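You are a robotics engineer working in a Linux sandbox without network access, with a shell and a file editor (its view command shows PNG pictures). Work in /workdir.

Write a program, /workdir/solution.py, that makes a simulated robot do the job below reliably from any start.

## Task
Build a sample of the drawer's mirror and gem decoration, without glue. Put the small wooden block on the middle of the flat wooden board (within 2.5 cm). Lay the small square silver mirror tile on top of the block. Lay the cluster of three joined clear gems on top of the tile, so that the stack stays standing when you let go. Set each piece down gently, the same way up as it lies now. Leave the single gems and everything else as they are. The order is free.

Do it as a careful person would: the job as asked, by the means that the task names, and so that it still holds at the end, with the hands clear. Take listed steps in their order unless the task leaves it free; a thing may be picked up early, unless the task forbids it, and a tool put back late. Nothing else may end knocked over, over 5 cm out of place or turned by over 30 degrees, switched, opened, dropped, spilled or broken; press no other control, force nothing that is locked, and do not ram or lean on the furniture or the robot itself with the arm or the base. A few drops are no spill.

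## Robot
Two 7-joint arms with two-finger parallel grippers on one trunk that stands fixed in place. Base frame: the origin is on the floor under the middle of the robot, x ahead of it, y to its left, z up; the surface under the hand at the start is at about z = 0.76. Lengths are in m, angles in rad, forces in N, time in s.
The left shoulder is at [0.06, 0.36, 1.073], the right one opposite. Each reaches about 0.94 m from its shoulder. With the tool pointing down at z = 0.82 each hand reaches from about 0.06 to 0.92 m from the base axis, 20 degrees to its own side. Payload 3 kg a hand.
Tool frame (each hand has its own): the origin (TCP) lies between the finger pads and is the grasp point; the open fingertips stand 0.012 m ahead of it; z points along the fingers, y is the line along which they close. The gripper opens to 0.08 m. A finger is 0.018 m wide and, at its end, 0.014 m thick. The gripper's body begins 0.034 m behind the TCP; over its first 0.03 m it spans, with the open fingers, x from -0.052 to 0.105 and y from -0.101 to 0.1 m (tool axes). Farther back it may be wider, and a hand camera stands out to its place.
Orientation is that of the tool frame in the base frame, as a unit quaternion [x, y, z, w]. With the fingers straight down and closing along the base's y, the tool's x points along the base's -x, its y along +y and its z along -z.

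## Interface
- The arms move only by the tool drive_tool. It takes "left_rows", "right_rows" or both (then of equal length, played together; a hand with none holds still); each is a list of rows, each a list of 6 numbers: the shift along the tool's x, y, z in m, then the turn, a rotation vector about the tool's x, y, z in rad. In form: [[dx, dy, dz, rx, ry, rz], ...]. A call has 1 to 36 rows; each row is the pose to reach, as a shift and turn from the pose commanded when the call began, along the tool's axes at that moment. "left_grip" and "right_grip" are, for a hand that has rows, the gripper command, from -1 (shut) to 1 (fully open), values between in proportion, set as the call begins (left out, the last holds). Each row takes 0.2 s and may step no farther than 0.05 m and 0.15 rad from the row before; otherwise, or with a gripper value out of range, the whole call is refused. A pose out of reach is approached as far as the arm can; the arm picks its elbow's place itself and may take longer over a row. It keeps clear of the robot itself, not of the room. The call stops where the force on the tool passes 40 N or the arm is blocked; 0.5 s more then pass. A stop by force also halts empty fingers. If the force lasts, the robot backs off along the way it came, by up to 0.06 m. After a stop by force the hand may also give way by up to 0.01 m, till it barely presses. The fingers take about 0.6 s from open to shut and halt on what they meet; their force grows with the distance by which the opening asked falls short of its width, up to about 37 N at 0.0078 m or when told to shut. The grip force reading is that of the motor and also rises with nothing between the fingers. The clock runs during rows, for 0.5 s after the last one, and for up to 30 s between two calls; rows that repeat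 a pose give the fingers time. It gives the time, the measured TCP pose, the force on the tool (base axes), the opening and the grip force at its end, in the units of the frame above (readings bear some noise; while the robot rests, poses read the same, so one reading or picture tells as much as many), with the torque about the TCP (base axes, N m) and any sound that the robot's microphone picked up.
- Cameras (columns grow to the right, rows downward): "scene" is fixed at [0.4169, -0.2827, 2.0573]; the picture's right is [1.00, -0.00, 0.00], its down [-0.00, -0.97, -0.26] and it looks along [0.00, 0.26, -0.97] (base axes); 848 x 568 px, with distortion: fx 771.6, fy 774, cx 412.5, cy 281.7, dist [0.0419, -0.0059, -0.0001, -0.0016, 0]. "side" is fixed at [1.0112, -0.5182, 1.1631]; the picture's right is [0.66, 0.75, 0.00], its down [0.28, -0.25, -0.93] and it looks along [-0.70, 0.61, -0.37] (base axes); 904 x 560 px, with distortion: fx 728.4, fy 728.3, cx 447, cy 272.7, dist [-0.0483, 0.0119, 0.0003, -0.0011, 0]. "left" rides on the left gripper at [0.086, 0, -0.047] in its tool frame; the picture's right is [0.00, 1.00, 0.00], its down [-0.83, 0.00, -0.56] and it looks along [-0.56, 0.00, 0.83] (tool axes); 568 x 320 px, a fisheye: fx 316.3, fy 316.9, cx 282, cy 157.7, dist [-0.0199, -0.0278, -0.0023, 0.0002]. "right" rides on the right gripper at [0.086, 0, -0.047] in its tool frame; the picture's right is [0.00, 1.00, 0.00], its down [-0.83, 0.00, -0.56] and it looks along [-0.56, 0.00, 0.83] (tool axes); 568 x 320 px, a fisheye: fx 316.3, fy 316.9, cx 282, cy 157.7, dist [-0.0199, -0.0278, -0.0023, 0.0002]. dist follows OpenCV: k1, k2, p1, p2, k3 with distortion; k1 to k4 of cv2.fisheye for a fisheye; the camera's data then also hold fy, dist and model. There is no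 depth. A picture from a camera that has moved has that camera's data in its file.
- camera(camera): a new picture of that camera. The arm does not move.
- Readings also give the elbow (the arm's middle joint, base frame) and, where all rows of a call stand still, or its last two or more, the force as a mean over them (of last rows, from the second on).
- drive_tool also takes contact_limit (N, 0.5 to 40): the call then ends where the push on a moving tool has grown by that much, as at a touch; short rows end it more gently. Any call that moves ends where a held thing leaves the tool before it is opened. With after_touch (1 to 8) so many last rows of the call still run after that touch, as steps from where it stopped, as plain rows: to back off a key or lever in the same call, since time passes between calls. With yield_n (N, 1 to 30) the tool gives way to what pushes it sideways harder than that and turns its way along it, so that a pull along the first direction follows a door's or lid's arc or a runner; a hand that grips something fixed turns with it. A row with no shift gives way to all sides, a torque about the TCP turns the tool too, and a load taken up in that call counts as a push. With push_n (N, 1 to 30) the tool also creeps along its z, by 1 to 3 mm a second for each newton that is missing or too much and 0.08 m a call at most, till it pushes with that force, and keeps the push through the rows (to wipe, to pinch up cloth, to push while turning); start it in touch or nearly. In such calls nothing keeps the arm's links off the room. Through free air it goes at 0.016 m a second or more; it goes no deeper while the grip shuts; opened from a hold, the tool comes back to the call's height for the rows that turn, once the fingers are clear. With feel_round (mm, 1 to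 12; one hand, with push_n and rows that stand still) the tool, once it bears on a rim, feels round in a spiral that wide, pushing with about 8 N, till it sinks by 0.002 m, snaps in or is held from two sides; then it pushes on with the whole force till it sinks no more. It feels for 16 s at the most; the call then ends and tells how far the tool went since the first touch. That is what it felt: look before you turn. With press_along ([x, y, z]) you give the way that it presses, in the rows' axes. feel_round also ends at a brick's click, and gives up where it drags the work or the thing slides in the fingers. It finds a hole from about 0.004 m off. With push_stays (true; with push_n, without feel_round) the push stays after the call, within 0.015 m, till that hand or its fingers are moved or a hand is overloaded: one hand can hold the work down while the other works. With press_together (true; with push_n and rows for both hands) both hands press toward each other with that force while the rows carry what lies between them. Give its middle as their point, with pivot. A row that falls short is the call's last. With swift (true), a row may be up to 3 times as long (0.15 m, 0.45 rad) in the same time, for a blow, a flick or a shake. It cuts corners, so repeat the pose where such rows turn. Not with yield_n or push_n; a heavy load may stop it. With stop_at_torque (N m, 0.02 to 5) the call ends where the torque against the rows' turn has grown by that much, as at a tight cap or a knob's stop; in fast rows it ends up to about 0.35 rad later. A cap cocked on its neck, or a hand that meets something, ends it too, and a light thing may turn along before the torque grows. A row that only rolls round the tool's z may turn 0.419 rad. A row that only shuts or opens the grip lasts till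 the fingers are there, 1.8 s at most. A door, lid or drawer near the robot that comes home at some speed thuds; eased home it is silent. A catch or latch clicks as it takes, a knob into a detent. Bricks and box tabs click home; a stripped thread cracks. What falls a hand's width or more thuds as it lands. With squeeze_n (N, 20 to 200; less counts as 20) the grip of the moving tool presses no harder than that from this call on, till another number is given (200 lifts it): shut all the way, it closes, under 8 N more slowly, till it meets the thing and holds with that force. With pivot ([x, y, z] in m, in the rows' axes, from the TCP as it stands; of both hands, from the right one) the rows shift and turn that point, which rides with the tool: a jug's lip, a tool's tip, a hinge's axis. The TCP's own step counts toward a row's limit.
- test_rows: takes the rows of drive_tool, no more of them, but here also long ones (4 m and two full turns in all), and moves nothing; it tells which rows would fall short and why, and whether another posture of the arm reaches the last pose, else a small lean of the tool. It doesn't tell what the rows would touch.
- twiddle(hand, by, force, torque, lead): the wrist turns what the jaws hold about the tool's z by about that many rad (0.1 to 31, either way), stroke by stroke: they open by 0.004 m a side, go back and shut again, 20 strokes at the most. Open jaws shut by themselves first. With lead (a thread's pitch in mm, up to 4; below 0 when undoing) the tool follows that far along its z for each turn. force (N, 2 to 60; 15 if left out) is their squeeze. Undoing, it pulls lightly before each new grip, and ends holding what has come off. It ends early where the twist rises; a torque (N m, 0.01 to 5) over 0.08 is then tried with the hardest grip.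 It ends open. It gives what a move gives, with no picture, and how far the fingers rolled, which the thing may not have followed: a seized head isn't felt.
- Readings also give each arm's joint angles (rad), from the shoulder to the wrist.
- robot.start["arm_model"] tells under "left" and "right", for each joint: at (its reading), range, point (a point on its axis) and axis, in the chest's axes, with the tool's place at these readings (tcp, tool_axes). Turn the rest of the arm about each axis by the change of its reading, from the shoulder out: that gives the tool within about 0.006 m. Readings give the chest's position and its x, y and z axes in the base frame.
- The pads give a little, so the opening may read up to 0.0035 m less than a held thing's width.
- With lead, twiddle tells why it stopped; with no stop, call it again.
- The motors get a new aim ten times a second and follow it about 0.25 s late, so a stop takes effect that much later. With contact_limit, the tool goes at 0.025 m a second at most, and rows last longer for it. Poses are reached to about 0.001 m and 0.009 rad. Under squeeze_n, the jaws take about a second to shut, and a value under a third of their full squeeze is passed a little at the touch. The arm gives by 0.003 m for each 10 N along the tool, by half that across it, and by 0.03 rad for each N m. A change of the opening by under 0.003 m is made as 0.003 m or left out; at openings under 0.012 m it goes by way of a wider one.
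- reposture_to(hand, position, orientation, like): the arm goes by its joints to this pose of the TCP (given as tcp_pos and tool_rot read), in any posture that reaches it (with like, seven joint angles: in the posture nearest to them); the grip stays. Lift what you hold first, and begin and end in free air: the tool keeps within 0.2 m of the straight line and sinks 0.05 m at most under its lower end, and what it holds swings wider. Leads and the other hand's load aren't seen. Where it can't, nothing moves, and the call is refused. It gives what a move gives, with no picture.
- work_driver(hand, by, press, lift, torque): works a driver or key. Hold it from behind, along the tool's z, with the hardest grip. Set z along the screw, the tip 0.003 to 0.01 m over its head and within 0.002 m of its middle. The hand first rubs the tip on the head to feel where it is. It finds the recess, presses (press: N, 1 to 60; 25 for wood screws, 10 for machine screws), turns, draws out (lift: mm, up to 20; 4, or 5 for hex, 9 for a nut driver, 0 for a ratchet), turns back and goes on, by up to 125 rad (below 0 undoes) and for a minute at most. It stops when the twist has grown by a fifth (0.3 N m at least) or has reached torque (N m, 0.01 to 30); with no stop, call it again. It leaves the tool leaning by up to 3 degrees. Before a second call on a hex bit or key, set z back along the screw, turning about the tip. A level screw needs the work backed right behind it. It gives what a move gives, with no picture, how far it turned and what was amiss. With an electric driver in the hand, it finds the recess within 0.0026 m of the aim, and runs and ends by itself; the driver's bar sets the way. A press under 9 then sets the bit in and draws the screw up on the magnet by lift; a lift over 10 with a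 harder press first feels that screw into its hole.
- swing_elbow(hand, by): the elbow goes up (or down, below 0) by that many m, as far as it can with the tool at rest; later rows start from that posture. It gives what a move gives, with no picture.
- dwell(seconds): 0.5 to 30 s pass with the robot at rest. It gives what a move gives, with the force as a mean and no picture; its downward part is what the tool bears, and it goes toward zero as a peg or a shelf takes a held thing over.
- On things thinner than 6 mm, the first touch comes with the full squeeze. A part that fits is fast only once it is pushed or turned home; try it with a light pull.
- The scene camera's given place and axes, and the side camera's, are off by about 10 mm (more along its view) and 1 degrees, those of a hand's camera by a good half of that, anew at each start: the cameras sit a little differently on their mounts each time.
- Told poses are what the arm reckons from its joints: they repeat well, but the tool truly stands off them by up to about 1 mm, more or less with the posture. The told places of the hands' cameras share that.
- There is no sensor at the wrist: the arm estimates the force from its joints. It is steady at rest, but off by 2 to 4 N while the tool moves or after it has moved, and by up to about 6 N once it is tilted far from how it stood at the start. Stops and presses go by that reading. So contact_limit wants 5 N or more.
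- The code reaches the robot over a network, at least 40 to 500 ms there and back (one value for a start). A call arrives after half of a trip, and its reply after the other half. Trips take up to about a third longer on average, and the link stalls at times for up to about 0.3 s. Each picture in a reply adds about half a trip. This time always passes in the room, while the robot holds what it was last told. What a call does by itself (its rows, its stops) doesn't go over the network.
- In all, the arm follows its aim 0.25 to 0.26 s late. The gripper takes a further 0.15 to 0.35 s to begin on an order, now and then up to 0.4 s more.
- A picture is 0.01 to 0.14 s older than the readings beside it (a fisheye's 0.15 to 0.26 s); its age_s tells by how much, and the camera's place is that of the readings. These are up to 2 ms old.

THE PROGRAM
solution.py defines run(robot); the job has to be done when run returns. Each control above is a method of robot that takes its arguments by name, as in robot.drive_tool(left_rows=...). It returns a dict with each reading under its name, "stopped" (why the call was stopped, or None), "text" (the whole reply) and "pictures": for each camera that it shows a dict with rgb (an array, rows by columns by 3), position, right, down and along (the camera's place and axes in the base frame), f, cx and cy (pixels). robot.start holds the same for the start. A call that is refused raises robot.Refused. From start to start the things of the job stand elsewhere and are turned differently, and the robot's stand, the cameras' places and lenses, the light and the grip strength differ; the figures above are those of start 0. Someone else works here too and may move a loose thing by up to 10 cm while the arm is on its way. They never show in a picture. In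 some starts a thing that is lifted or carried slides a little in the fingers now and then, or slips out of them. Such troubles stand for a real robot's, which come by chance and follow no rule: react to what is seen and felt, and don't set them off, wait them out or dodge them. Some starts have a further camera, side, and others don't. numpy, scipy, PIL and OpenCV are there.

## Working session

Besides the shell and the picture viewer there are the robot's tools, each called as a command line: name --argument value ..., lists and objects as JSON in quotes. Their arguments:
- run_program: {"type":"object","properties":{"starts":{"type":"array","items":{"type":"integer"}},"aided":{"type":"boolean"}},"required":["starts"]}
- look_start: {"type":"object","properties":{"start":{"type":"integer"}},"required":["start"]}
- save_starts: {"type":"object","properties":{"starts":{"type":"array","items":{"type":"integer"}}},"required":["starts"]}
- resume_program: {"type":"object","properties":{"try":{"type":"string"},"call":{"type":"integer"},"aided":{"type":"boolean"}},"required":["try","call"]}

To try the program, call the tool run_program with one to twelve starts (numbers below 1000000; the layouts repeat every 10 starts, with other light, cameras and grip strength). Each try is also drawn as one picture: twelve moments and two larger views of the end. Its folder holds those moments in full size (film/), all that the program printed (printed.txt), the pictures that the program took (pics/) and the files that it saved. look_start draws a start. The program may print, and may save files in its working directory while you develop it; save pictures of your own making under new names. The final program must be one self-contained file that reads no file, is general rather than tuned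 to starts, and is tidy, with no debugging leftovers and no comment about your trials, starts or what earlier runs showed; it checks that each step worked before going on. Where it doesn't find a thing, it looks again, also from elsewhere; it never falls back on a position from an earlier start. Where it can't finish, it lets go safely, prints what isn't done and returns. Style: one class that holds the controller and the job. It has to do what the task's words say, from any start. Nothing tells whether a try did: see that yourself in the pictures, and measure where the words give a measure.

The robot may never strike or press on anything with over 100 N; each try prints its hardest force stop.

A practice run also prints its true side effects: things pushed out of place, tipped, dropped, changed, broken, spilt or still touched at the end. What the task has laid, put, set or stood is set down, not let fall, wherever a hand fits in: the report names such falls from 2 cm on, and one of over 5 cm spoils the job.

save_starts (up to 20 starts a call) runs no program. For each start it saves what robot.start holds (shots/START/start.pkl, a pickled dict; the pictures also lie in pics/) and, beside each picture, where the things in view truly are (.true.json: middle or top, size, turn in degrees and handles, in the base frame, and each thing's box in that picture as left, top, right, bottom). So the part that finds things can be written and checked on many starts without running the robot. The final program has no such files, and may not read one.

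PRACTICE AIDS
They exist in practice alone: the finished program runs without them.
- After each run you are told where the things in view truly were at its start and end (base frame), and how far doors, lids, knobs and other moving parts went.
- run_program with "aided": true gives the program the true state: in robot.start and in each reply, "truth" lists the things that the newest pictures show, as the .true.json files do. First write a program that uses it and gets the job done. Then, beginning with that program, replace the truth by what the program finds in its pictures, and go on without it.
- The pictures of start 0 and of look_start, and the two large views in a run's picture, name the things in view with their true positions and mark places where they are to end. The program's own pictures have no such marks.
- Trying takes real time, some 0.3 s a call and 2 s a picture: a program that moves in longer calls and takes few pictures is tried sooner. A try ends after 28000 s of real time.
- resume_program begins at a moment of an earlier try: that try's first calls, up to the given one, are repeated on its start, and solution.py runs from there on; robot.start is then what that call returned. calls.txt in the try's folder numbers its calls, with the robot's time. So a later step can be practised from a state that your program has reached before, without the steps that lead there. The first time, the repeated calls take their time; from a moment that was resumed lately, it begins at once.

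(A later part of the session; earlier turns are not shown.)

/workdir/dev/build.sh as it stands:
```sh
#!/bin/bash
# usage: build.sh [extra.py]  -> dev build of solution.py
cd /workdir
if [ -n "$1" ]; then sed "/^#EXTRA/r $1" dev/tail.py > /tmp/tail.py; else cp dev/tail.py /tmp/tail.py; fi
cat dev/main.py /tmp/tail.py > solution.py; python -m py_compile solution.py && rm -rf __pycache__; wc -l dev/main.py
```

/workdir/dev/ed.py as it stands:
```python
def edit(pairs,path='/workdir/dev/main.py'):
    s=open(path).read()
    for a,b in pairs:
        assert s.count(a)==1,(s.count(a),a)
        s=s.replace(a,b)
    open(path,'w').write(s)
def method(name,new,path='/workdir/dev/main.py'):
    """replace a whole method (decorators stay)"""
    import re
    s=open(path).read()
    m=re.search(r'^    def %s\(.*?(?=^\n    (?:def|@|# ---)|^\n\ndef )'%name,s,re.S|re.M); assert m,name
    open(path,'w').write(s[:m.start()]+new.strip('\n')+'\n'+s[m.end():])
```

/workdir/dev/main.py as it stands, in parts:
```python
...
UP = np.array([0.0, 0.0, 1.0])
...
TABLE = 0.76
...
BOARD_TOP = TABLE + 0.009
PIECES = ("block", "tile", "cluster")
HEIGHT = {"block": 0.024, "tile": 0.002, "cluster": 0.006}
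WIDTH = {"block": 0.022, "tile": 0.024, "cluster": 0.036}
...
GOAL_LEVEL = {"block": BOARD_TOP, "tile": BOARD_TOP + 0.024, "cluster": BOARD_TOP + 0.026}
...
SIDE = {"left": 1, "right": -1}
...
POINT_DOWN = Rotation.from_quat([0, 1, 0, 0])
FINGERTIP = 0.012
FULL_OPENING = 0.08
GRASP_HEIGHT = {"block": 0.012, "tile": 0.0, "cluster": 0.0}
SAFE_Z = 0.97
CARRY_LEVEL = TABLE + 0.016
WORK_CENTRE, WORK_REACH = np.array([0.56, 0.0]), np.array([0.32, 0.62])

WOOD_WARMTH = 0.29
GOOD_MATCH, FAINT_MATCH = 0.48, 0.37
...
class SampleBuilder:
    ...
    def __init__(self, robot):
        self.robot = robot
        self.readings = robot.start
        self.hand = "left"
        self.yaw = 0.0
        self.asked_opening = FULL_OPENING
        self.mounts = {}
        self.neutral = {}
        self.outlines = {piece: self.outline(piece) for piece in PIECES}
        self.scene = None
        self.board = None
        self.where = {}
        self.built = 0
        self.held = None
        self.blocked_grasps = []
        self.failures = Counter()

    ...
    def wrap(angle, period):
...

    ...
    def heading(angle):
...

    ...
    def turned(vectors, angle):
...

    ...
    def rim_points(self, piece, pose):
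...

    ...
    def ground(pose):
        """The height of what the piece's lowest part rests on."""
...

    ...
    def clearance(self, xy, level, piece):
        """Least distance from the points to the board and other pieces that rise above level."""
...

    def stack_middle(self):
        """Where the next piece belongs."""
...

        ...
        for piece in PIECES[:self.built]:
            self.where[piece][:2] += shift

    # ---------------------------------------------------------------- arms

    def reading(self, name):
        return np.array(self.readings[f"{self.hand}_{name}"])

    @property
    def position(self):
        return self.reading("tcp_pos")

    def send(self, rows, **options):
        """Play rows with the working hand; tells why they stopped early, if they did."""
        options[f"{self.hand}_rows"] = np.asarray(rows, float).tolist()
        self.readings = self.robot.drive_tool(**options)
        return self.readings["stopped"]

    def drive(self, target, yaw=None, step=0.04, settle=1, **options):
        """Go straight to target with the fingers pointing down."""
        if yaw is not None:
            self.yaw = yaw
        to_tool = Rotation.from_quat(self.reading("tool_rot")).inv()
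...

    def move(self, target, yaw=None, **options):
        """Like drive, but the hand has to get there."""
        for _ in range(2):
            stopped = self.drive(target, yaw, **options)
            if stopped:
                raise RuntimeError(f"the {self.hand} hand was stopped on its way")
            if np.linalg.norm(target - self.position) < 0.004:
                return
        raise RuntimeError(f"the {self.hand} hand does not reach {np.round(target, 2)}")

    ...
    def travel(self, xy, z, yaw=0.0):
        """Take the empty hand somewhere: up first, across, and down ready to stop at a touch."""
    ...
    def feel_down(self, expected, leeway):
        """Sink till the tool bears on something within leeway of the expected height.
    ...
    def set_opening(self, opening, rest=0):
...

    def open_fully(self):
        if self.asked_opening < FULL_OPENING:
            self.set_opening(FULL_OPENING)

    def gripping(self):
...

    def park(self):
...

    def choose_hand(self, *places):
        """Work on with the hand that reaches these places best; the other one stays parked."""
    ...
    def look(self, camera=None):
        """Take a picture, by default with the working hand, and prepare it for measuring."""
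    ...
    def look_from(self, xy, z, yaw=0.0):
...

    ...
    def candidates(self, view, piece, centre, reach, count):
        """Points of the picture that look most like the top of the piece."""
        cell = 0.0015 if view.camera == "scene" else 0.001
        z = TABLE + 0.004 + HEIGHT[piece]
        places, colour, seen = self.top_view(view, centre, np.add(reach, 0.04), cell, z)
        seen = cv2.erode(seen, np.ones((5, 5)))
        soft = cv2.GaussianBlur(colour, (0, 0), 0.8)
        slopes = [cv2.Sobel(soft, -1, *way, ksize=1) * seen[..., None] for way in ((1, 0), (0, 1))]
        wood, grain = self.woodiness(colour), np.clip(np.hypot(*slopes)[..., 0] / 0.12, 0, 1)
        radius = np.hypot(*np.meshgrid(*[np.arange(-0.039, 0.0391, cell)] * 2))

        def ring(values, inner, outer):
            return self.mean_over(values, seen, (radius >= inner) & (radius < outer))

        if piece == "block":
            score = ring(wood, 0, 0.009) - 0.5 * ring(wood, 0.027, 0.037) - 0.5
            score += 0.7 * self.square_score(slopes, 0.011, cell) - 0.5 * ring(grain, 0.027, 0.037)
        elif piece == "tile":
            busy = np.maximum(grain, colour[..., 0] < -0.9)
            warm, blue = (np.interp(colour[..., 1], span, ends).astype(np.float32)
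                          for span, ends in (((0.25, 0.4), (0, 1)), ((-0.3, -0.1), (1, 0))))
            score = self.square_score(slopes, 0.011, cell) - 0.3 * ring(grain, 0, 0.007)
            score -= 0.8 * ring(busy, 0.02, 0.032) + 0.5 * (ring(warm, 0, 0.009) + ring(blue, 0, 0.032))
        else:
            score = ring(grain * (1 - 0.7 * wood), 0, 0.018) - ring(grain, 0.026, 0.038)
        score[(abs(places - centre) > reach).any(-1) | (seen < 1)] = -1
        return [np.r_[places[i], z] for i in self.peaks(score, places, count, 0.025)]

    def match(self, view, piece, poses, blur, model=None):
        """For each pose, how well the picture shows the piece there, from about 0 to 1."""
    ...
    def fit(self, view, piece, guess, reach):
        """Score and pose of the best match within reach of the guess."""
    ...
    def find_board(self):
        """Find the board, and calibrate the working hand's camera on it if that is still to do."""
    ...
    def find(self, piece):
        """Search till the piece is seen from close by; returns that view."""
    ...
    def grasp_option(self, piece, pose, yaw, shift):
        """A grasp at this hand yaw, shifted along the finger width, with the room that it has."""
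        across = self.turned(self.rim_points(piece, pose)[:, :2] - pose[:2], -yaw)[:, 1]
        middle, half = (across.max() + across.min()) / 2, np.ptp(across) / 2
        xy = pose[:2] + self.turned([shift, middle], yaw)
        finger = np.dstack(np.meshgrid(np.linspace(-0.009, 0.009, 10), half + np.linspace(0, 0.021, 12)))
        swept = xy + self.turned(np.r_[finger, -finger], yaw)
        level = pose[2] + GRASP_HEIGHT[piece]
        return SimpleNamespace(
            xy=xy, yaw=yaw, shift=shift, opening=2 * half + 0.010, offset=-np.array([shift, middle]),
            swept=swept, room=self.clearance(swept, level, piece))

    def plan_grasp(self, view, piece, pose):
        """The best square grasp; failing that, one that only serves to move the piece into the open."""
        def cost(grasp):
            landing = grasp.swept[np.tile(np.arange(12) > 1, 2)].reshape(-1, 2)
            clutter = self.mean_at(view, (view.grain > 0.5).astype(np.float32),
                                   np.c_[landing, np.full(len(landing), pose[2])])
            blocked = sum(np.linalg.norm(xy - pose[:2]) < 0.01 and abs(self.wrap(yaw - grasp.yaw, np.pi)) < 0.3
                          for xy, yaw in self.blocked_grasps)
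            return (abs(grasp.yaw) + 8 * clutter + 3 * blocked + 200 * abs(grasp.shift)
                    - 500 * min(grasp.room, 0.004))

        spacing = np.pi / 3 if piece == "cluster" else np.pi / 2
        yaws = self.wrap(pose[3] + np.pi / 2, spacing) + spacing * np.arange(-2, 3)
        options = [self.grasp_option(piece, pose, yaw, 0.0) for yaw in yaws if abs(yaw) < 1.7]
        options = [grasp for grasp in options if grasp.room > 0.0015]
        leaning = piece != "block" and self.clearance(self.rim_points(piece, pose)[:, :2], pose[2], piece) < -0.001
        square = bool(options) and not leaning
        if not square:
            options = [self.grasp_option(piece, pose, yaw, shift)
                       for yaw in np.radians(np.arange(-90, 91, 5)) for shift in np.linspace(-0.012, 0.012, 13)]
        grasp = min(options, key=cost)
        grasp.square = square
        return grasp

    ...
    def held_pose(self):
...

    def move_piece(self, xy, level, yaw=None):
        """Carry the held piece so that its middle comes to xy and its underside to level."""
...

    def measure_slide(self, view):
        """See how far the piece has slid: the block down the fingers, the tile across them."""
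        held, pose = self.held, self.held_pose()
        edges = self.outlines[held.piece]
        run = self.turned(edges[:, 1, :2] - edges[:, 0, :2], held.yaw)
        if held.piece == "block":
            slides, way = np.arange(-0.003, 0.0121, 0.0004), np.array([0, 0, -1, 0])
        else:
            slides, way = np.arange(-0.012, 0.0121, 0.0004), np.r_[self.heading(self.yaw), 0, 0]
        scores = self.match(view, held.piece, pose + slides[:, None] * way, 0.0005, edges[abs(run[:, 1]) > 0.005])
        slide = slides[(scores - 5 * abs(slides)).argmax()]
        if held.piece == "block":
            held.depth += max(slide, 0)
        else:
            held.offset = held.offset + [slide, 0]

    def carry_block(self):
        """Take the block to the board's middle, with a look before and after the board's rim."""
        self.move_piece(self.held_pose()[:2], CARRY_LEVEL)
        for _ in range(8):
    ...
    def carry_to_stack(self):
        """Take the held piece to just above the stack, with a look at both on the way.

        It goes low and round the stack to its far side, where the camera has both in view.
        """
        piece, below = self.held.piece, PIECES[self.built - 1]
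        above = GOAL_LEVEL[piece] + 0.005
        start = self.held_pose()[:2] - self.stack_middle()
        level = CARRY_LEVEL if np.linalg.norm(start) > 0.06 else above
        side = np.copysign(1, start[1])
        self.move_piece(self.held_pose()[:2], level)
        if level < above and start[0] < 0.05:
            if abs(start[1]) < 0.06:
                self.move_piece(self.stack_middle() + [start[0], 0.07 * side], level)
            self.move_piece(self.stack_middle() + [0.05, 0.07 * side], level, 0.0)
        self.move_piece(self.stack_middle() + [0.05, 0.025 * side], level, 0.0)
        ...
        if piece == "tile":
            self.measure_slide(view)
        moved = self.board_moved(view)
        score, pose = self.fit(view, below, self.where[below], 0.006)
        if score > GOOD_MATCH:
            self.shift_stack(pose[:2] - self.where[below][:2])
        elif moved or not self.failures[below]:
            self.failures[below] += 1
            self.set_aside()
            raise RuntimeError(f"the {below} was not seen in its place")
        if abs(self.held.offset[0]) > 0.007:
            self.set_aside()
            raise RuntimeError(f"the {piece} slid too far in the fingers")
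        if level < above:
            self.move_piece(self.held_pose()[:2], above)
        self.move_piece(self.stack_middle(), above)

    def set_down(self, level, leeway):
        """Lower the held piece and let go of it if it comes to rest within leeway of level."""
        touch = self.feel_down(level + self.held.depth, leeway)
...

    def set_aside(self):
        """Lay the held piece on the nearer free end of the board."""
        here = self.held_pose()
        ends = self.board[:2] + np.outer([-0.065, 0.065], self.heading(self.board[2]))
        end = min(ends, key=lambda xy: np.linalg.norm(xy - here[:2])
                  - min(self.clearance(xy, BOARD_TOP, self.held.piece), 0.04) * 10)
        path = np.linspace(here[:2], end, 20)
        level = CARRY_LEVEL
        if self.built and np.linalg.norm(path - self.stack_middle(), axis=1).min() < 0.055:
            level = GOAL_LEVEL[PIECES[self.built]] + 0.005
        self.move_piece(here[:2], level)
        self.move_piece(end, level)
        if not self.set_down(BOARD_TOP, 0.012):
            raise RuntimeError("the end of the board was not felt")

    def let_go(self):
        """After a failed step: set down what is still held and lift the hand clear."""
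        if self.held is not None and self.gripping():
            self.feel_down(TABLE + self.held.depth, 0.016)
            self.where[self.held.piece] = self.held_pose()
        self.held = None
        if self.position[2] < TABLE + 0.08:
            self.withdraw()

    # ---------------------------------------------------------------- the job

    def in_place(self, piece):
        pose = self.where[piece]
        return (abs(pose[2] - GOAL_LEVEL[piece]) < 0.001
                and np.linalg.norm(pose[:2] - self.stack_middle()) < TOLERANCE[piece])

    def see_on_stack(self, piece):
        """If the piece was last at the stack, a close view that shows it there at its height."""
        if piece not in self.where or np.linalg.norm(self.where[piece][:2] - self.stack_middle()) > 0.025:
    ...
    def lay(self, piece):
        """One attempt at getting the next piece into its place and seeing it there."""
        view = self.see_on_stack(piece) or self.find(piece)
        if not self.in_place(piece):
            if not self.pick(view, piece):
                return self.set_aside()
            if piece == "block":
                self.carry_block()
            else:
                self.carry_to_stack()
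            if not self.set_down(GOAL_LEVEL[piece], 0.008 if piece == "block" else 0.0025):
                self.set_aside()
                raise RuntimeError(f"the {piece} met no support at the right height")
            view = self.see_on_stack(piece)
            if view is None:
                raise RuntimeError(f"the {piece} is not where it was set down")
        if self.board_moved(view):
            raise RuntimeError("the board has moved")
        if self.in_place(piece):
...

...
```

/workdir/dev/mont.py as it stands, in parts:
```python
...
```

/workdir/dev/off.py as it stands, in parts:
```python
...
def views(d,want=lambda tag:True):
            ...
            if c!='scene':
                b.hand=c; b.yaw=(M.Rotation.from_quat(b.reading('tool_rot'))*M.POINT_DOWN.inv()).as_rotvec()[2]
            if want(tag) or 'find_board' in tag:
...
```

View /tmp/m.png

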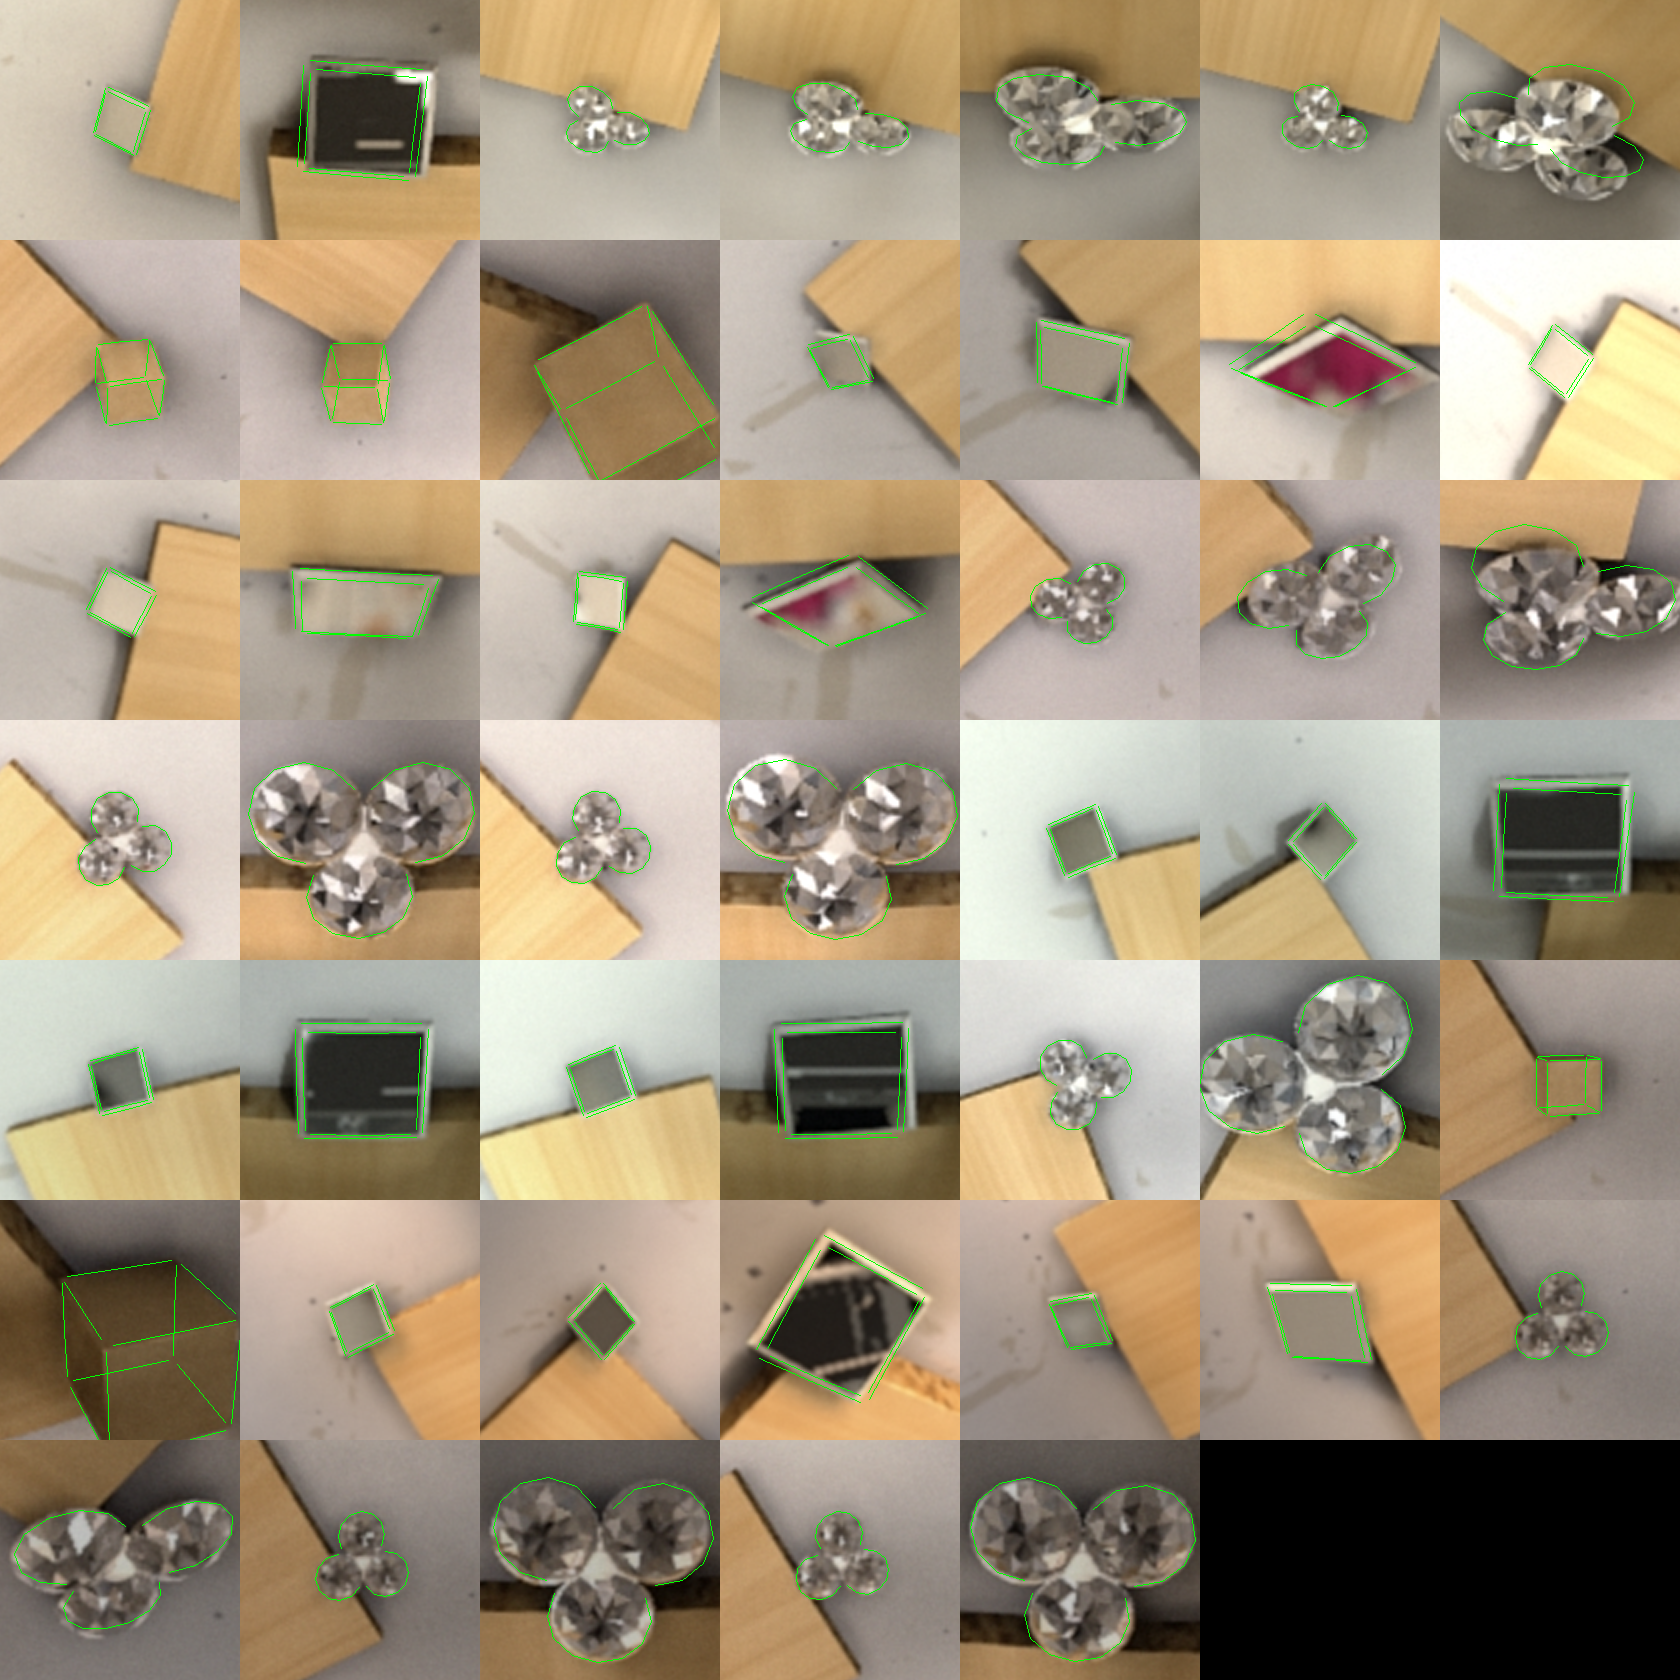

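```bash
cd /workdir/dev; python - <<'E'
from ed import *
import re
s=open('main.py').read()
s=s.replace('''        self.yaw = 0.0
        self.asked_opening = FULL_OPENING
''','''        self.aims = {hand: SimpleNamespace(yaw=0.0, lean=np.zeros(3), opening=FULL_OPENING) for hand in SIDE}
''')
s=s.replace('self.yaw','self.aim.yaw').replace('self.asked_opening','self.aim.opening')
open('main.py','w').write(s)
edit([
('''    @property
    def position(self):''','''    @property
    def aim(self):
        """What the working hand was last told."""
        return self.aims[self.hand]

    @property
    def position(self):'''),
('''WORK_CENTRE, WORK''','''MEETING = np.array([0.48, 0.0, 0.97])
WORK_CENTRE, WORK'''),
('''        if abs(yaw - self.aim.yaw) > 2.5:
            self.move(self.position, 0.0, settle=0)
''','''        if abs(yaw - self.aim.yaw) > 2.5 or self.aim.lean.any():
            self.move(self.position, 0.0, lean=np.zeros(3), settle=0)
'''),
('''    def open_fully(self):''','''    def close_on(self, piece):
        self.set_opening(WIDTH[piece] - 0.0022, rest=3)
        if self.reading("width") > self.aim.opening + 0.0005 and self.reading("gripper_force") < 8:
            self.set_opening(self.aim.opening - 0.003, rest=3)
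        if not self.gripping():
            raise RuntimeError(f"the fingers missed the {piece}")

    def open_fully(self):'''),
('level = pose[2] + GRASP_HEIGHT[piece]','level = self.ground(pose) + GRASP_HEIGHT[piece]'),
('''        leaning = piece != "block" and self.clearance(self.rim_points(piece, pose)[:, :2], pose[2], piece) < -0.001
        square = bool(options) and not leaning
        if not square:
''','''        square = bool(options) and not pose[4:].any()
        if not square and piece != "block":
'''),
])
method('drive','''
    def drive(self, target, yaw=None, lean=None, step=0.04, settle=1, **options):
        """Go straight to target; the fingers point down but for the lean, a rotation vector."""
        aim = self.aim
        aim.yaw = aim.yaw if yaw is None else yaw
        aim.lean = aim.lean if lean is None else lean
        attitude = Rotation.from_rotvec(aim.lean) * Rotation.from_rotvec(aim.yaw * UP) * POINT_DOWN
        to_tool = Rotation.from_quat(self.reading("tool_rot")).inv()
        shift = to_tool.apply(np.asarray(target) - self.position)
        turn = (to_tool * attitude).as_rotvec()
        count = np.ceil(max(np.linalg.norm(shift) / step, np.linalg.norm(turn) / 0.12, 1))
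        count = min(count, 36 - settle)
        shares = np.minimum(np.arange(1, count + settle + 1) / count, 1)
        return self.send(shares[:, None] * np.r_[shift, turn], **options)
''')
method('pick','''
    def pick(self, piece, view):
        """Take the piece that this view shows; tells whether it sits square in the fingers."""
        pose = self.where[piece]
        grasp = self.plan_grasp(view, piece, pose)
        self.failed_grasps.append((pose[:2], grasp.yaw))
        standing = [other[2] + HEIGHT[name] for name, other in self.where.items()
                    if np.linalg.norm(other[:2] - pose[:2]) < 0.08]
        self.travel(grasp.xy, max(pose[2] + 0.04, max(standing) + FINGERTIP + 0.008), grasp.yaw)
        score, closer = self.fit(self.look(), piece, pose, 0.006)
        if score < FAINT_MATCH:
            raise RuntimeError(f"the {piece} is no longer where it was")
        if grasp.square and score > GOOD_MATCH and abs(closer[2] - pose[2]) < 0.001:
            pose = self.where[piece] = closer
            yaw = grasp.yaw + self.wrap(pose[3] + np.pi / 2 - grasp.yaw, GRASP_SPACING[piece])
            grasp = self.grasp_option(piece, pose, yaw, 0.0)
            grasp.square = True
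        self.set_opening(grasp.opening)
        self.move(np.r_[grasp.xy, self.position[2]], grasp.yaw)

        depth = FINGERTIP + GRASP_HEIGHT[piece]
        z = self.ground(pose) + depth
        if piece == "block" or pose[2] > BOARD_TOP:
            self.move(np.r_[grasp.xy, z + 0.0003], step=0.002, contact_limit=7)
        elif self.feel_down(z, 0.002) is None:
            raise RuntimeError(f"the fingers did not come down beside the {piece}")
        self.close_on(piece)
        self.failed_grasps.pop()
        self.held = SimpleNamespace(piece=piece, offset=grasp.offset, yaw=pose[3] - grasp.yaw, depth=depth)
        return grasp.square and self.reading("width") < WIDTH[piece] + 0.003
''')
method('measure_slide','''
    def measure_slide(self, view):
        """See how far the piece has slid: the block down the fingers, the others across them."""
        held, pose = self.held, self.held_pose()
        edges = self.outlines[held.piece]
        if held.piece != "cluster":
            edges = edges[abs(self.turned(edges[:, 1, :2] - edges[:, 0, :2], held.yaw)[:, 1]) > 0.005]
        if held.piece == "block":
            slides, way = np.arange(-0.003, 0.0121, 0.0004), -UP
        else:
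            slides, way = np.arange(-0.012, 0.0121, 0.0004), np.r_[self.heading(self.aim.yaw), 0]
        view.telling = view.free
        scores = self.match(view, held.piece, pose + np.outer(slides, np.pad(way, (0, 3))), 0.0005, edges)
        slide = slides[(scores - 5 * abs(slides)).argmax()]
        if held.piece == "block":
            held.depth += max(slide, 0)
        else:
            held.offset = held.offset + [slide, 0]
''')
edit([
('''        spacing = np.pi / 3 if piece == "cluster" else np.pi / 2
''','''        spacing = GRASP_SPACING[piece]
'''),
('''SAFE_Z = 0.97
''','''GRASP_SPACING = {"block": np.pi / 2, "tile": np.pi / 2, "cluster": np.pi / 3}
SAFE_Z = 0.97
'''),
('self.blocked_grasps = []','self.failed_grasps = []'),
('for xy, yaw in self.blocked_grasps)','for xy, yaw in self.failed_grasps)'),
('''        above = GOAL_LEVEL[piece] + 0.005
''','''        above = GOAL_LEVEL[piece] + CLEARANCE
'''),
('level = GOAL_LEVEL[PIECES[self.built]] + 0.005','level = GOAL_LEVEL[PIECES[self.built]] + CLEARANCE'),
('''CARRY_LEVEL = TABLE + 0.016
''','''CARRY_LEVEL = TABLE + 0.016
CLEARANCE = 0.010
'''),
('''        if piece == "tile":
            self.measure_slide(view)
        moved''','''        moved'''),
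('''        if abs(self.held.offset[0]) > 0.007:
            self.set_aside()
            raise RuntimeError(f"the {piece} slid too far in the fingers")
''',''),
('''        self.move_piece(self.stack_middle(), above)
''','''        self.move_piece(self.stack_middle(), above)
        self.measure_slide(self.look())
        self.move_piece(self.stack_middle(), above - 0.003)
'''),
('self.pick(view, piece)','self.pick(piece, view)'),
('''    # ---------------------------------------------------------------- the job
''','''    # ---------------------------------------------------------------- setting things right

    def point_across(self, place, gap, yaw=None, **options):
        """Point the hand level at the other arm, with its fingertips this far short of a place."""
        side = SIDE[self.hand]
        self.move(place + [0, side * (FINGERTIP + gap), 0], yaw, np.array([-side * np.pi / 2, 0, 0]), **options)

    def turn_over(self):
        """Let the other hand take the held piece from below, and lay it aside the other way up."""
        held, holder = self.held, self.hand
        empty = next(hand for hand in SIDE if hand != holder)
        self.move_piece(self.held_pose()[:2], SAFE_Z - held.depth)
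        self.move_piece(MEETING[:2], SAFE_Z - held.depth, 0.0)
        try:
            self.point_across(MEETING, 0.0)
            self.hand = empty
            middle = MEETING + [held.offset[0], 0, -SIDE[holder] * held.offset[1]]
            self.travel(MEETING[:2] + [0, 0.2 * SIDE[empty]], SAFE_Z, SIDE[empty] * np.pi / 2)
            self.point_across(middle, 0.03)
            self.set_opening(WIDTH[held.piece] + 0.018)
            self.point_across(middle, -HEIGHT[held.piece] - 0.0015, step=0.003, contact_limit=8)
            self.close_on(held.piece)
            holder, empty, held.offset = empty, holder, np.zeros(2)
        finally:
            self.hand = empty
            self.set_opening(self.reading("width") + 0.012)
            self.point_across(MEETING, 0.2)
            self.park()
            self.hand = holder
            self.move(self.position, 0.0, np.zeros(3))
        self.set_aside()

    # ---------------------------------------------------------------- the job
'''),
('''    def move(self, target, yaw=None, **options):''','''    def move(self, target, yaw=None, lean=None, **options):'''),
('self.drive(target, yaw, **options)','self.drive(target, yaw, lean, **options)'),
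('self.move(self.position, 0.0, lean=np.zeros(3), settle=0)','self.move(self.position, 0.0, np.zeros(3), settle=0)'),
])
method('set_aside','''
    def set_aside(self):
        """Lay the held piece on the nearer free end of the board."""
        here = self.held_pose()
        ends = self.board[:2] + np.outer([-0.065, 0.065], self.heading(self.board[2]))
        end = min(ends, key=lambda xy: np.linalg.norm(xy - here[:2])
                  - min(self.clearance(xy, BOARD_TOP, self.held.piece), 0.04) * 10)
        path = np.linspace(here[:2], end, 20)
        level = CARRY_LEVEL
        if self.built and np.linalg.norm(path - self.stack_middle(), axis=1).min() < 0.055:
            level = GOAL_LEVEL[PIECES[self.built]] + CLEARANCE
        if here[2] < level:
            self.move_piece(here[:2], level)
        self.move_piece(end, max(here[2], level))
        self.move_piece(end, CARRY_LEVEL + 0.008 * (max(here[2], level) > CARRY_LEVEL))
        if not self.set_down(BOARD_TOP, 0.012):
            raise RuntimeError("the end of the board was not felt")
''')
E
sed -i 's/b.hand=c; b.yaw=/b.hand=c; b.aim.yaw=/' off.py
cat > x_flip.py <<'E'
    def lay(s,piece):
        s.n=getattr(s,'n',Counter())
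        if piece=='block' or s.n[piece]>=2: return super().lay(piece)
        s.n[piece]+=1
        if s.n[piece]==1: view=s.find(piece)
        else:
            xy=s.where[piece][:2]
            for z,yaw in ((0.97,0),(0.97,0.8),(0.91,0),(0.87,-0.7),(0.87,0),(0.81,0.5),(0.81,-0.5)):
                s.choose_hand(xy)
                if s.hand not in s.mounts: s.find_board()
                view=s.look_from(xy,z,yaw)
            x=[x for x in s.robot.log[-1][2]['truth'] if piece in x['name']][0]; a=np.radians(x['yaw']); print(x['centre'],x['yaw'],x['tilt'])
            view=s.find(piece)
        if s.pick(piece,view): s.turn_over()
        else: s.n[piece]-=1; s.set_aside()
E
./build.sh dev/x_flip.py
```

```text
1047 dev/main.pyTraceback (most recent call last):
  File "<stdin>", line 10, in <module>
  File "/workdir/dev/ed.py", line 4, in edit
    assert s.count(a)==1,(s.count(a),a)
           ^^^^^^^^^^^^^
AssertionError: (3, 'WORK_CENTRE, WORK')
```

run_program --starts '[50,52]' --aided true

```text
start 50: the program ran to its end; ended at 0 s after 0 calls; force stops 0; side effects: none; picture: runs/020_start50/film.png
truly, at the start (base frame, m): wooden block middle [0.64, 0.292, 0.772], turned 8.0 degrees; trial board middle [0.522, 0.038, 0.764], turned -137.0 degrees; mirror tile middle [0.518, -0.268, 0.761], turned 168.0 degrees; gem cluster middle [0.452, 0.213, 0.763], turned 113.0 degrees; clear gem middle [0.728, 0.263, 0.767], turned -137.0 degrees; clear gem middle [0.736, 0.288, 0.767], turned 154.0 degrees; glue gun switch middle [0.805, -0.452, 0.887], slid to 0.0 (shut 0.0, open 0.01); black gem middle [0.732, 0.405, 0.767], turned 67.0 degrees; white dish middle [0.755, 0.275, 0.773], turned -90.0 degrees; orange gem middle [0.73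, 0.442, 0.767], turned 91.0 degrees; clear gem middle [0.749, 0.247, 0.767], turned -8.0 degrees; clear gem middle [0.757, 0.271, 0.767], turned -133.0 degrees; clear gem middle [0.764, 0.293, 0.767], turned -67.0 degrees; orange gem middle [0.759, 0.409, 0.767], turned -83.0 degrees; blue dish middle [0.755, 0.425, 0.773], turned -90.0 degrees; black gem middle [0.752, 0.431, 0.767], turned -136.0 degrees
truly, at the end (base frame, m): wooden block middle [0.64, 0.292, 0.772], turned 8.0 degrees; trial board middle [0.522, 0.038, 0.764], turned -137.0 degrees; mirror tile middle [0.518, -0.268, 0.761], turned 168.0 degrees; gem cluster middle [0.452, 0.213, 0.763], turned 113.0 degrees; clear gem middle [0.728, 0.263, 0.767], turned -137.0 degrees; clear gem middle [0.736, 0.288, 0.767], turned 154.0 degrees; glue gun switch middle [0.805, -0.452, 0.887], slid to 0.0 (shut 0.0, open 0.01); black gem middle [0.732, 0.405, 0.767], turned 67.0 degrees; white dish middle [0.755, 0.275, 0.773], turned -90.0 degrees; orange gem middle [0.73, 0.442, 0.767], turned 91.0 degrees; clear gem middle [0.749, 0.247, 0.767], turned -8.0 degrees; clear gem middle [0.757, 0.271, 0.767], turned -133.0 degrees; clear gem middle [0.764, 0.293, 0.767], turned -67.0 degrees; orange gem middle [0.759, 0.409, 0.767], turned -83.0 degrees; blue dish middle [0.755, 0.425, 0.773], turned -90.0 degrees; black gem middle [0.752, 0.431, 0.767], turned -136.0 degrees
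truly, parts that move: glue gun switch slides from 0 (shut) to 10 (open) mm: 0 at the start, 0 to 0 on the way, 0 at the end
Traceback (most recent call last):
  File "solution.py", line 1091, in run
    try: _Dev(rec).run()
         ~~~~~~~~~~~~~^^
  File "solution.py", line 1032, in run
    self.build()
    ~~~~~~~~~~^^
  File "solution.py", line 1012, in build
    self.park()
    ~~~~~~~~~^^
  File "solution.py", line 265, in park
    self.travel(np.array([0.30, 0.55 * SIDE[self.hand]]), 1.05)
    ~~~~~~~~~~~^^^^^^^^^^^^^^^^^^^^^^^^^^^^^^^^^^^^^^^^^^^^^^^^
  File "solution.py", line 222, in travel
    if abs(yaw - self.aim.yaw) > 2.5:
                 ^^^^^^^^
AttributeError: '_Dev' object has no attribute 'aim'. Did you mean: 'aims'?

calls 1 pics 0 cpu 0

start 52: the program ran to its end; ended at 0 s after 0 calls; force stops 0; side effects: none; picture: runs/020_start52/film.png
truly, at the start (base frame, m): wooden block middle [0.584, 0.368, 0.772], turned -97.0 degrees; trial board middle [0.673, 0.028, 0.764], turned 162.0 degrees; mirror tile middle [0.657, -0.335, 0.761], turned 90.0 degrees; gem cluster middle [0.748, 0.151, 0.763], turned 76.0 degrees
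truly, at the end (base frame, m): wooden block middle [0.584, 0.368, 0.772], turned -97.0 degrees; trial board middle [0.673, 0.028, 0.764], turned 162.0 degrees; mirror tile middle [0.657, -0.335, 0.761], turned 90.0 degrees; gem cluster middle [0.748, 0.151, 0.763], turned 76.0 degrees
Traceback (most recent call last):
  File "solution.py", line 1091, in run
    try: _Dev(rec).run()
         ~~~~~~~~~~~~~^^
  File "solution.py", line 1032, in run
    self.build()
    ~~~~~~~~~~^^
  File "solution.py", line 1012, in build
    self.park()
    ~~~~~~~~~^^
  File "solution.py", line 265, in park
    self.travel(np.array([0.30, 0.55 * SIDE[self.hand]]), 1.05)
    ~~~~~~~~~~~^^^^^^^^^^^^^^^^^^^^^^^^^^^^^^^^^^^^^^^^^^^^^^^^
  File "solution.py", line 222, in travel
    if abs(yaw - self.aim.yaw) > 2.5:
                 ^^^^^^^^
AttributeError: '_Dev' object has no attribute 'aim'. Did you mean: 'aims'?

calls 1 pics 0 cpu 0
```

```bash
cd /workdir/dev; python - <<'E'
from ed import *
edit([
('''    @property
    def position(self):''','''    @property
    def aim(self):
        """What the working hand was last told."""
        return self.aims[self.hand]

    @property
    def position(self):'''),
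('''WORK_CENTRE, WORK_REACH =''','''MEETING = np.array([0.48, 0.0, 0.97])
WORK_CENTRE, WORK_REACH ='''),
('''        if abs(yaw - self.aim.yaw) > 2.5:
            self.move(self.position, 0.0, settle=0)
''','''        if abs(yaw - self.aim.yaw) > 2.5 or self.aim.lean.any():
            self.move(self.position, 0.0, np.zeros(3), settle=0)
'''),
('''    def open_fully(self):''','''    def close_on(self, piece):
        self.set_opening(WIDTH[piece] - 0.0022, rest=3)
        if self.reading("width") > self.aim.opening + 0.0005 and self.reading("gripper_force") < 8:
            self.set_opening(self.aim.opening - 0.003, rest=3)
        if not self.gripping():
            raise RuntimeError(f"the fingers missed the {piece}")

    def open_fully(self):'''),
('level = pose[2] + GRASP_HEIGHT[piece]','level = self.ground(pose) + GRASP_HEIGHT[piece]'),
('''        leaning = piece != "block" and self.clearance(self.rim_points(piece, pose)[:, :2], pose[2], piece) < -0.001
        square = bool(options) and not leaning
        if not square:
''','''        square = bool(options) and not pose[4:].any()
        if not options or not square and piece != "block":
'''),
])
method('drive','''
    def drive(self, target, yaw=None, lean=None, step=0.04, settle=1, **options):
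        """Go straight to target; the fingers point down but for the lean, a rotation vector."""
        aim = self.aim
        aim.yaw = aim.yaw if yaw is None else yaw
        aim.lean = aim.lean if lean is None else lean
        attitude = Rotation.from_rotvec(aim.lean) * Rotation.from_rotvec(aim.yaw * UP) * POINT_DOWN
        to_tool = Rotation.from_quat(self.reading("tool_rot")).inv()
        shift = to_tool.apply(np.asarray(target) - self.position)
        turn = (to_tool * attitude).as_rotvec()
        count = np.ceil(max(np.linalg.norm(shift) / step, np.linalg.norm(turn) / 0.12, 1))
        count = min(count, 36 - settle)
        shares = np.minimum(np.arange(1, count + settle + 1) / count, 1)
        return self.send(shares[:, None] * np.r_[shift, turn], **options)
''')
method('pick','''
    def pick(self, piece, view):
        """Take the piece that this view shows; tells whether it sits square in the fingers."""
        pose = self.where[piece]
        grasp = self.plan_grasp(view, piece, pose)
        self.failed_grasps.append((pose[:2], grasp.yaw))
        standing = [other[2] + HEIGHT[name] for name, other in self.where.items()
                    if np.linalg.norm(other[:2] - pose[:2]) < 0.08]
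        self.travel(grasp.xy, max(pose[2] + 0.04, max(standing) + FINGERTIP + 0.008), grasp.yaw)
        score, closer = self.fit(self.look(), piece, pose, 0.006)
        if score < FAINT_MATCH:
            raise RuntimeError(f"the {piece} is no longer where it was")
        if grasp.square and score > GOOD_MATCH and abs(closer[2] - pose[2]) < 0.001:
            pose = self.where[piece] = closer
            yaw = grasp.yaw + self.wrap(pose[3] + np.pi / 2 - grasp.yaw, GRASP_SPACING[piece])
            grasp = self.grasp_option(piece, pose, yaw, 0.0)
            grasp.square = True
        self.set_opening(grasp.opening)
        self.move(np.r_[grasp.xy, self.position[2]], grasp.yaw)

        depth = FINGERTIP + GRASP_HEIGHT[piece]
        z = self.ground(pose) + depth
        if piece == "block" or pose[2] > BOARD_TOP:
            self.move(np.r_[grasp.xy, z + 0.0003], step=0.002, contact_limit=7)
        elif self.feel_down(z, 0.002) is None:
            raise RuntimeError(f"the fingers did not come down beside the {piece}")
        self.close_on(piece)
        self.failed_grasps.pop()
        self.held = SimpleNamespace(piece=piece, offset=grasp.offset, yaw=pose[3] - grasp.yaw, depth=depth)
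        return grasp.square and self.reading("width") < WIDTH[piece] + 0.003
''')
method('measure_slide','''
    def measure_slide(self, view):
        """See how far the piece has slid: the block down the fingers, the others across them."""
        held, pose = self.held, self.held_pose()
        edges = self.outlines[held.piece]
        if held.piece != "cluster":
            edges = edges[abs(self.turned(edges[:, 1, :2] - edges[:, 0, :2], held.yaw)[:, 1]) > 0.005]
        if held.piece == "block":
            slides, way = np.arange(-0.003, 0.0121, 0.0004), -UP
        else:
            slides, way = np.arange(-0.012, 0.0121, 0.0004), np.r_[self.heading(self.aim.yaw), 0]
        view.telling = view.free
        scores = self.match(view, held.piece, pose + np.outer(slides, np.pad(way, (0, 3))), 0.0005, edges)
        slide = slides[(scores - 5 * abs(slides)).argmax()]
        if held.piece == "block":
            held.depth += max(slide, 0)
        else:
            held.offset = held.offset + [slide, 0]
''')
edit([
('''        spacing = np.pi / 3 if piece == "cluster" else np.pi / 2
''','''        spacing = GRASP_SPACING[piece]
'''),
('''SAFE_Z = 0.97
''','''GRASP_SPACING = {"block": np.pi / 2, "tile": np.pi / 2, "cluster": np.pi / 3}
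SAFE_Z = 0.97
'''),
('self.blocked_grasps = []','self.failed_grasps = []'),
('for xy, yaw in self.blocked_grasps)','for xy, yaw in self.failed_grasps)'),
('''        above = GOAL_LEVEL[piece] + 0.005
''','''        above = GOAL_LEVEL[piece] + CLEARANCE
'''),
('''CARRY_LEVEL = TABLE + 0.016
''','''CARRY_LEVEL = TABLE + 0.016
CLEARANCE = 0.010
'''),
('''        if piece == "tile":
            self.measure_slide(view)
        moved''','''        moved'''),
('''        if abs(self.held.offset[0]) > 0.007:
            self.set_aside()
            raise RuntimeError(f"the {piece} slid too far in the fingers")
''',''),
('''        self.move_piece(self.stack_middle(), above)
''','''        self.move_piece(self.stack_middle(), above)
        self.measure_slide(self.look())
        self.move_piece(self.stack_middle(), above - 0.003)
'''),
('self.pick(view, piece)','self.pick(piece, view)'),
('''    # ---------------------------------------------------------------- the job
''','''    # ---------------------------------------------------------------- setting things right

    def point_across(self, place, gap, yaw=None, **options):
        """Point the hand level at the other arm, with its fingertips this far short of a place."""
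        side = SIDE[self.hand]
        self.move(place + [0, side * (FINGERTIP + gap), 0], yaw, np.array([-side * np.pi / 2, 0, 0]), **options)

    def turn_over(self):
        """Let the other hand take the held piece from below, and lay it aside the other way up."""
        held, holder = self.held, self.hand
        empty = next(hand for hand in SIDE if hand != holder)
        self.move_piece(self.held_pose()[:2], SAFE_Z - held.depth)
        self.move_piece(MEETING[:2], SAFE_Z - held.depth, 0.0)
        try:
            self.point_across(MEETING, 0.0)
            self.hand = empty
            middle = MEETING + [held.offset[0], 0, -SIDE[holder] * held.offset[1]]
            self.travel(MEETING[:2] + [0, 0.2 * SIDE[empty]], SAFE_Z, SIDE[empty] * np.pi / 2)
            self.point_across(middle, 0.03)
            self.set_opening(WIDTH[held.piece] + 0.018)
            self.point_across(middle, -HEIGHT[held.piece] - 0.0015, step=0.003, contact_limit=8)
            self.close_on(held.piece)
            holder, empty, held.offset = empty, holder, np.zeros(2)
        finally:
            self.hand = empty
            self.set_opening(self.reading("width") + 0.012)
            self.point_across(MEETING, 0.2)
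            self.park()
            self.hand = holder
            self.move(self.position, 0.0, np.zeros(3))
        self.set_aside()

    # ---------------------------------------------------------------- the job
'''),
('''    def move(self, target, yaw=None, **options):''','''    def move(self, target, yaw=None, lean=None, **options):'''),
('self.drive(target, yaw, **options)','self.drive(target, yaw, lean, **options)'),
])
method('set_aside','''
    def set_aside(self):
        """Lay the held piece on the nearer free end of the board."""
        here = self.held_pose()
        ends = self.board[:2] + np.outer([-0.065, 0.065], self.heading(self.board[2]))
        end = min(ends, key=lambda xy: np.linalg.norm(xy - here[:2])
                  - min(self.clearance(xy, BOARD_TOP, self.held.piece), 0.04) * 10)
        path = np.linspace(here[:2], end, 20)
        level = max(here[2], CARRY_LEVEL)
        if self.built and np.linalg.norm(path - self.stack_middle(), axis=1).min() < 0.055:
            level = max(level, GOAL_LEVEL[PIECES[self.built]] + CLEARANCE)
        self.move_piece(here[:2], level)
        self.move_piece(end, level)
        if level > BOARD_TOP + 0.02:
            self.move_piece(end, BOARD_TOP + 0.02)
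        if not self.set_down(BOARD_TOP, 0.012):
            raise RuntimeError("the end of the board was not felt")
''')
E
./build.sh dev/x_flip.py; python -m pyflakes main.py 2>&1 | head; grep -n "blocked_grasps\|self.yaw" main.py
```

```text
1088 dev/main.py
python3.13: No module named pyflakes
```

run_program --starts '[50,52]' --aided true

```text
start 50: the program ran to its end; ended at 777 s after 464 calls; force stops 0; side effects: none; picture: runs/021_start50/film.png
truly, at the start (base frame, m): wooden block middle [0.64, 0.292, 0.772], turned 8.0 degrees; trial board middle [0.522, 0.038, 0.764], turned -137.0 degrees; mirror tile middle [0.518, -0.268, 0.761], turned 168.0 degrees; gem cluster middle [0.452, 0.213, 0.763], turned 113.0 degrees; clear gem middle [0.728, 0.263, 0.767], turned -137.0 degrees; clear gem middle [0.736, 0.288, 0.767], turned 154.0 degrees; glue gun switch middle [0.805, -0.452, 0.887], slid to 0.0 (shut 0.0, open 0.01); black gem middle [0.732, 0.405, 0.767], turned 67.0 degrees; white dish middle [0.755, 0.275, 0.773], turned -90.0 degrees; orange gem middle [0.73, 0.442, 0.767], turned 91.0 degrees; clear gem middle [0.749, 0.247, 0.767], turned -8.0 degrees; clear gem middle [0.757, 0.271, 0.767], turned -133.0 degrees; clear gem middle [0.764, 0.293, 0.767], turned -67.0 degrees; orange gem middle [0.759, 0.409, 0.767], turned -83.0 degrees; blue dish middle [0.755, 0.425, 0.773], turned -90.0 degrees; black gem middle [0.752, 0.431, 0.767], turned -136.0 degrees
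truly, at the end (base frame, m): wooden block middle [0.522, 0.037, 0.781], turned 1.0 degrees; trial board middle [0.523, 0.038, 0.764], turned -137.0 degrees; mirror tile middle [0.52, 0.036, 0.794], turned 0.0 degrees; gem cluster middle [0.517, 0.036, 0.798], turned -119.0 degrees
truly, parts that move: glue gun switch slides from 0 (shut) to 10 (open) mm: 0 at the start, 0 to 0 on the way, 0 at the end; glue gun trigger slides from 0 (shut) to 14 (open) mm: -0 at the start, -0 to -0 on the way, -0 at the end
[0.478, -0.009, 0.77] 90.0 180
[0.474, -0.013, 0.772] 152.0 180
Done: block, tile and cluster stand stacked on the middle of the board.
calls 465 pics 122 cpu 37

start 52: the program ran to its end; ended at 1209 s after 741 calls; force stops 0; side effects: gem cluster tipped; mirror tile tipped; picture: runs/021_start52/film.png
truly, at the start (base frame, m): wooden block middle [0.584, 0.368, 0.772], turned -97.0 degrees; trial board middle [0.673, 0.028, 0.764], turned 162.0 degrees; mirror tile middle [0.657, -0.335, 0.761], turned 90.0 degrees; gem cluster middle [0.748, 0.151, 0.763], turned 76.0 degrees
truly, at the end (base frame, m): wooden block middle [0.677, 0.023, 0.781], turned -91.0 degrees; trial board middle [0.674, 0.028, 0.764], turned 161.0 degrees; mirror tile middle [0.681, 0.025, 0.794], turned 170.0 degrees; gem cluster middle [0.637, 0.028, 0.772], turned 37.0 degrees
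truly, parts that move: glue gun switch slides from 0 (shut) to 10 (open) mm: 0 at the start, 0 to 0 on the way, 0 at the end; glue gun trigger slides from 0 (shut) to 14 (open) mm: -0 at the start, -0 to -0 on the way, -0 at the end
[0.611, 0.049, 0.77] 180.0 180
Trying again: the tile slipped out of the fingers.
Trying again: the tile slipped out of the fingers.
[0.612, 0.051, 0.772] 15.0 180
Trying again: the cluster is no longer where it was.
Trying again: the cluster is no longer where it was.
Trying again: the cluster is no longer where it was.
Trying again: the cluster is no longer where it was.
Trying again: the cluster is not where it was set down.
Trying again: the fingers missed the cluster.
Giving up: the cluster was not found.
Not done: the cluster could not be put in place.
calls 742 pics 260 cpu 78
```

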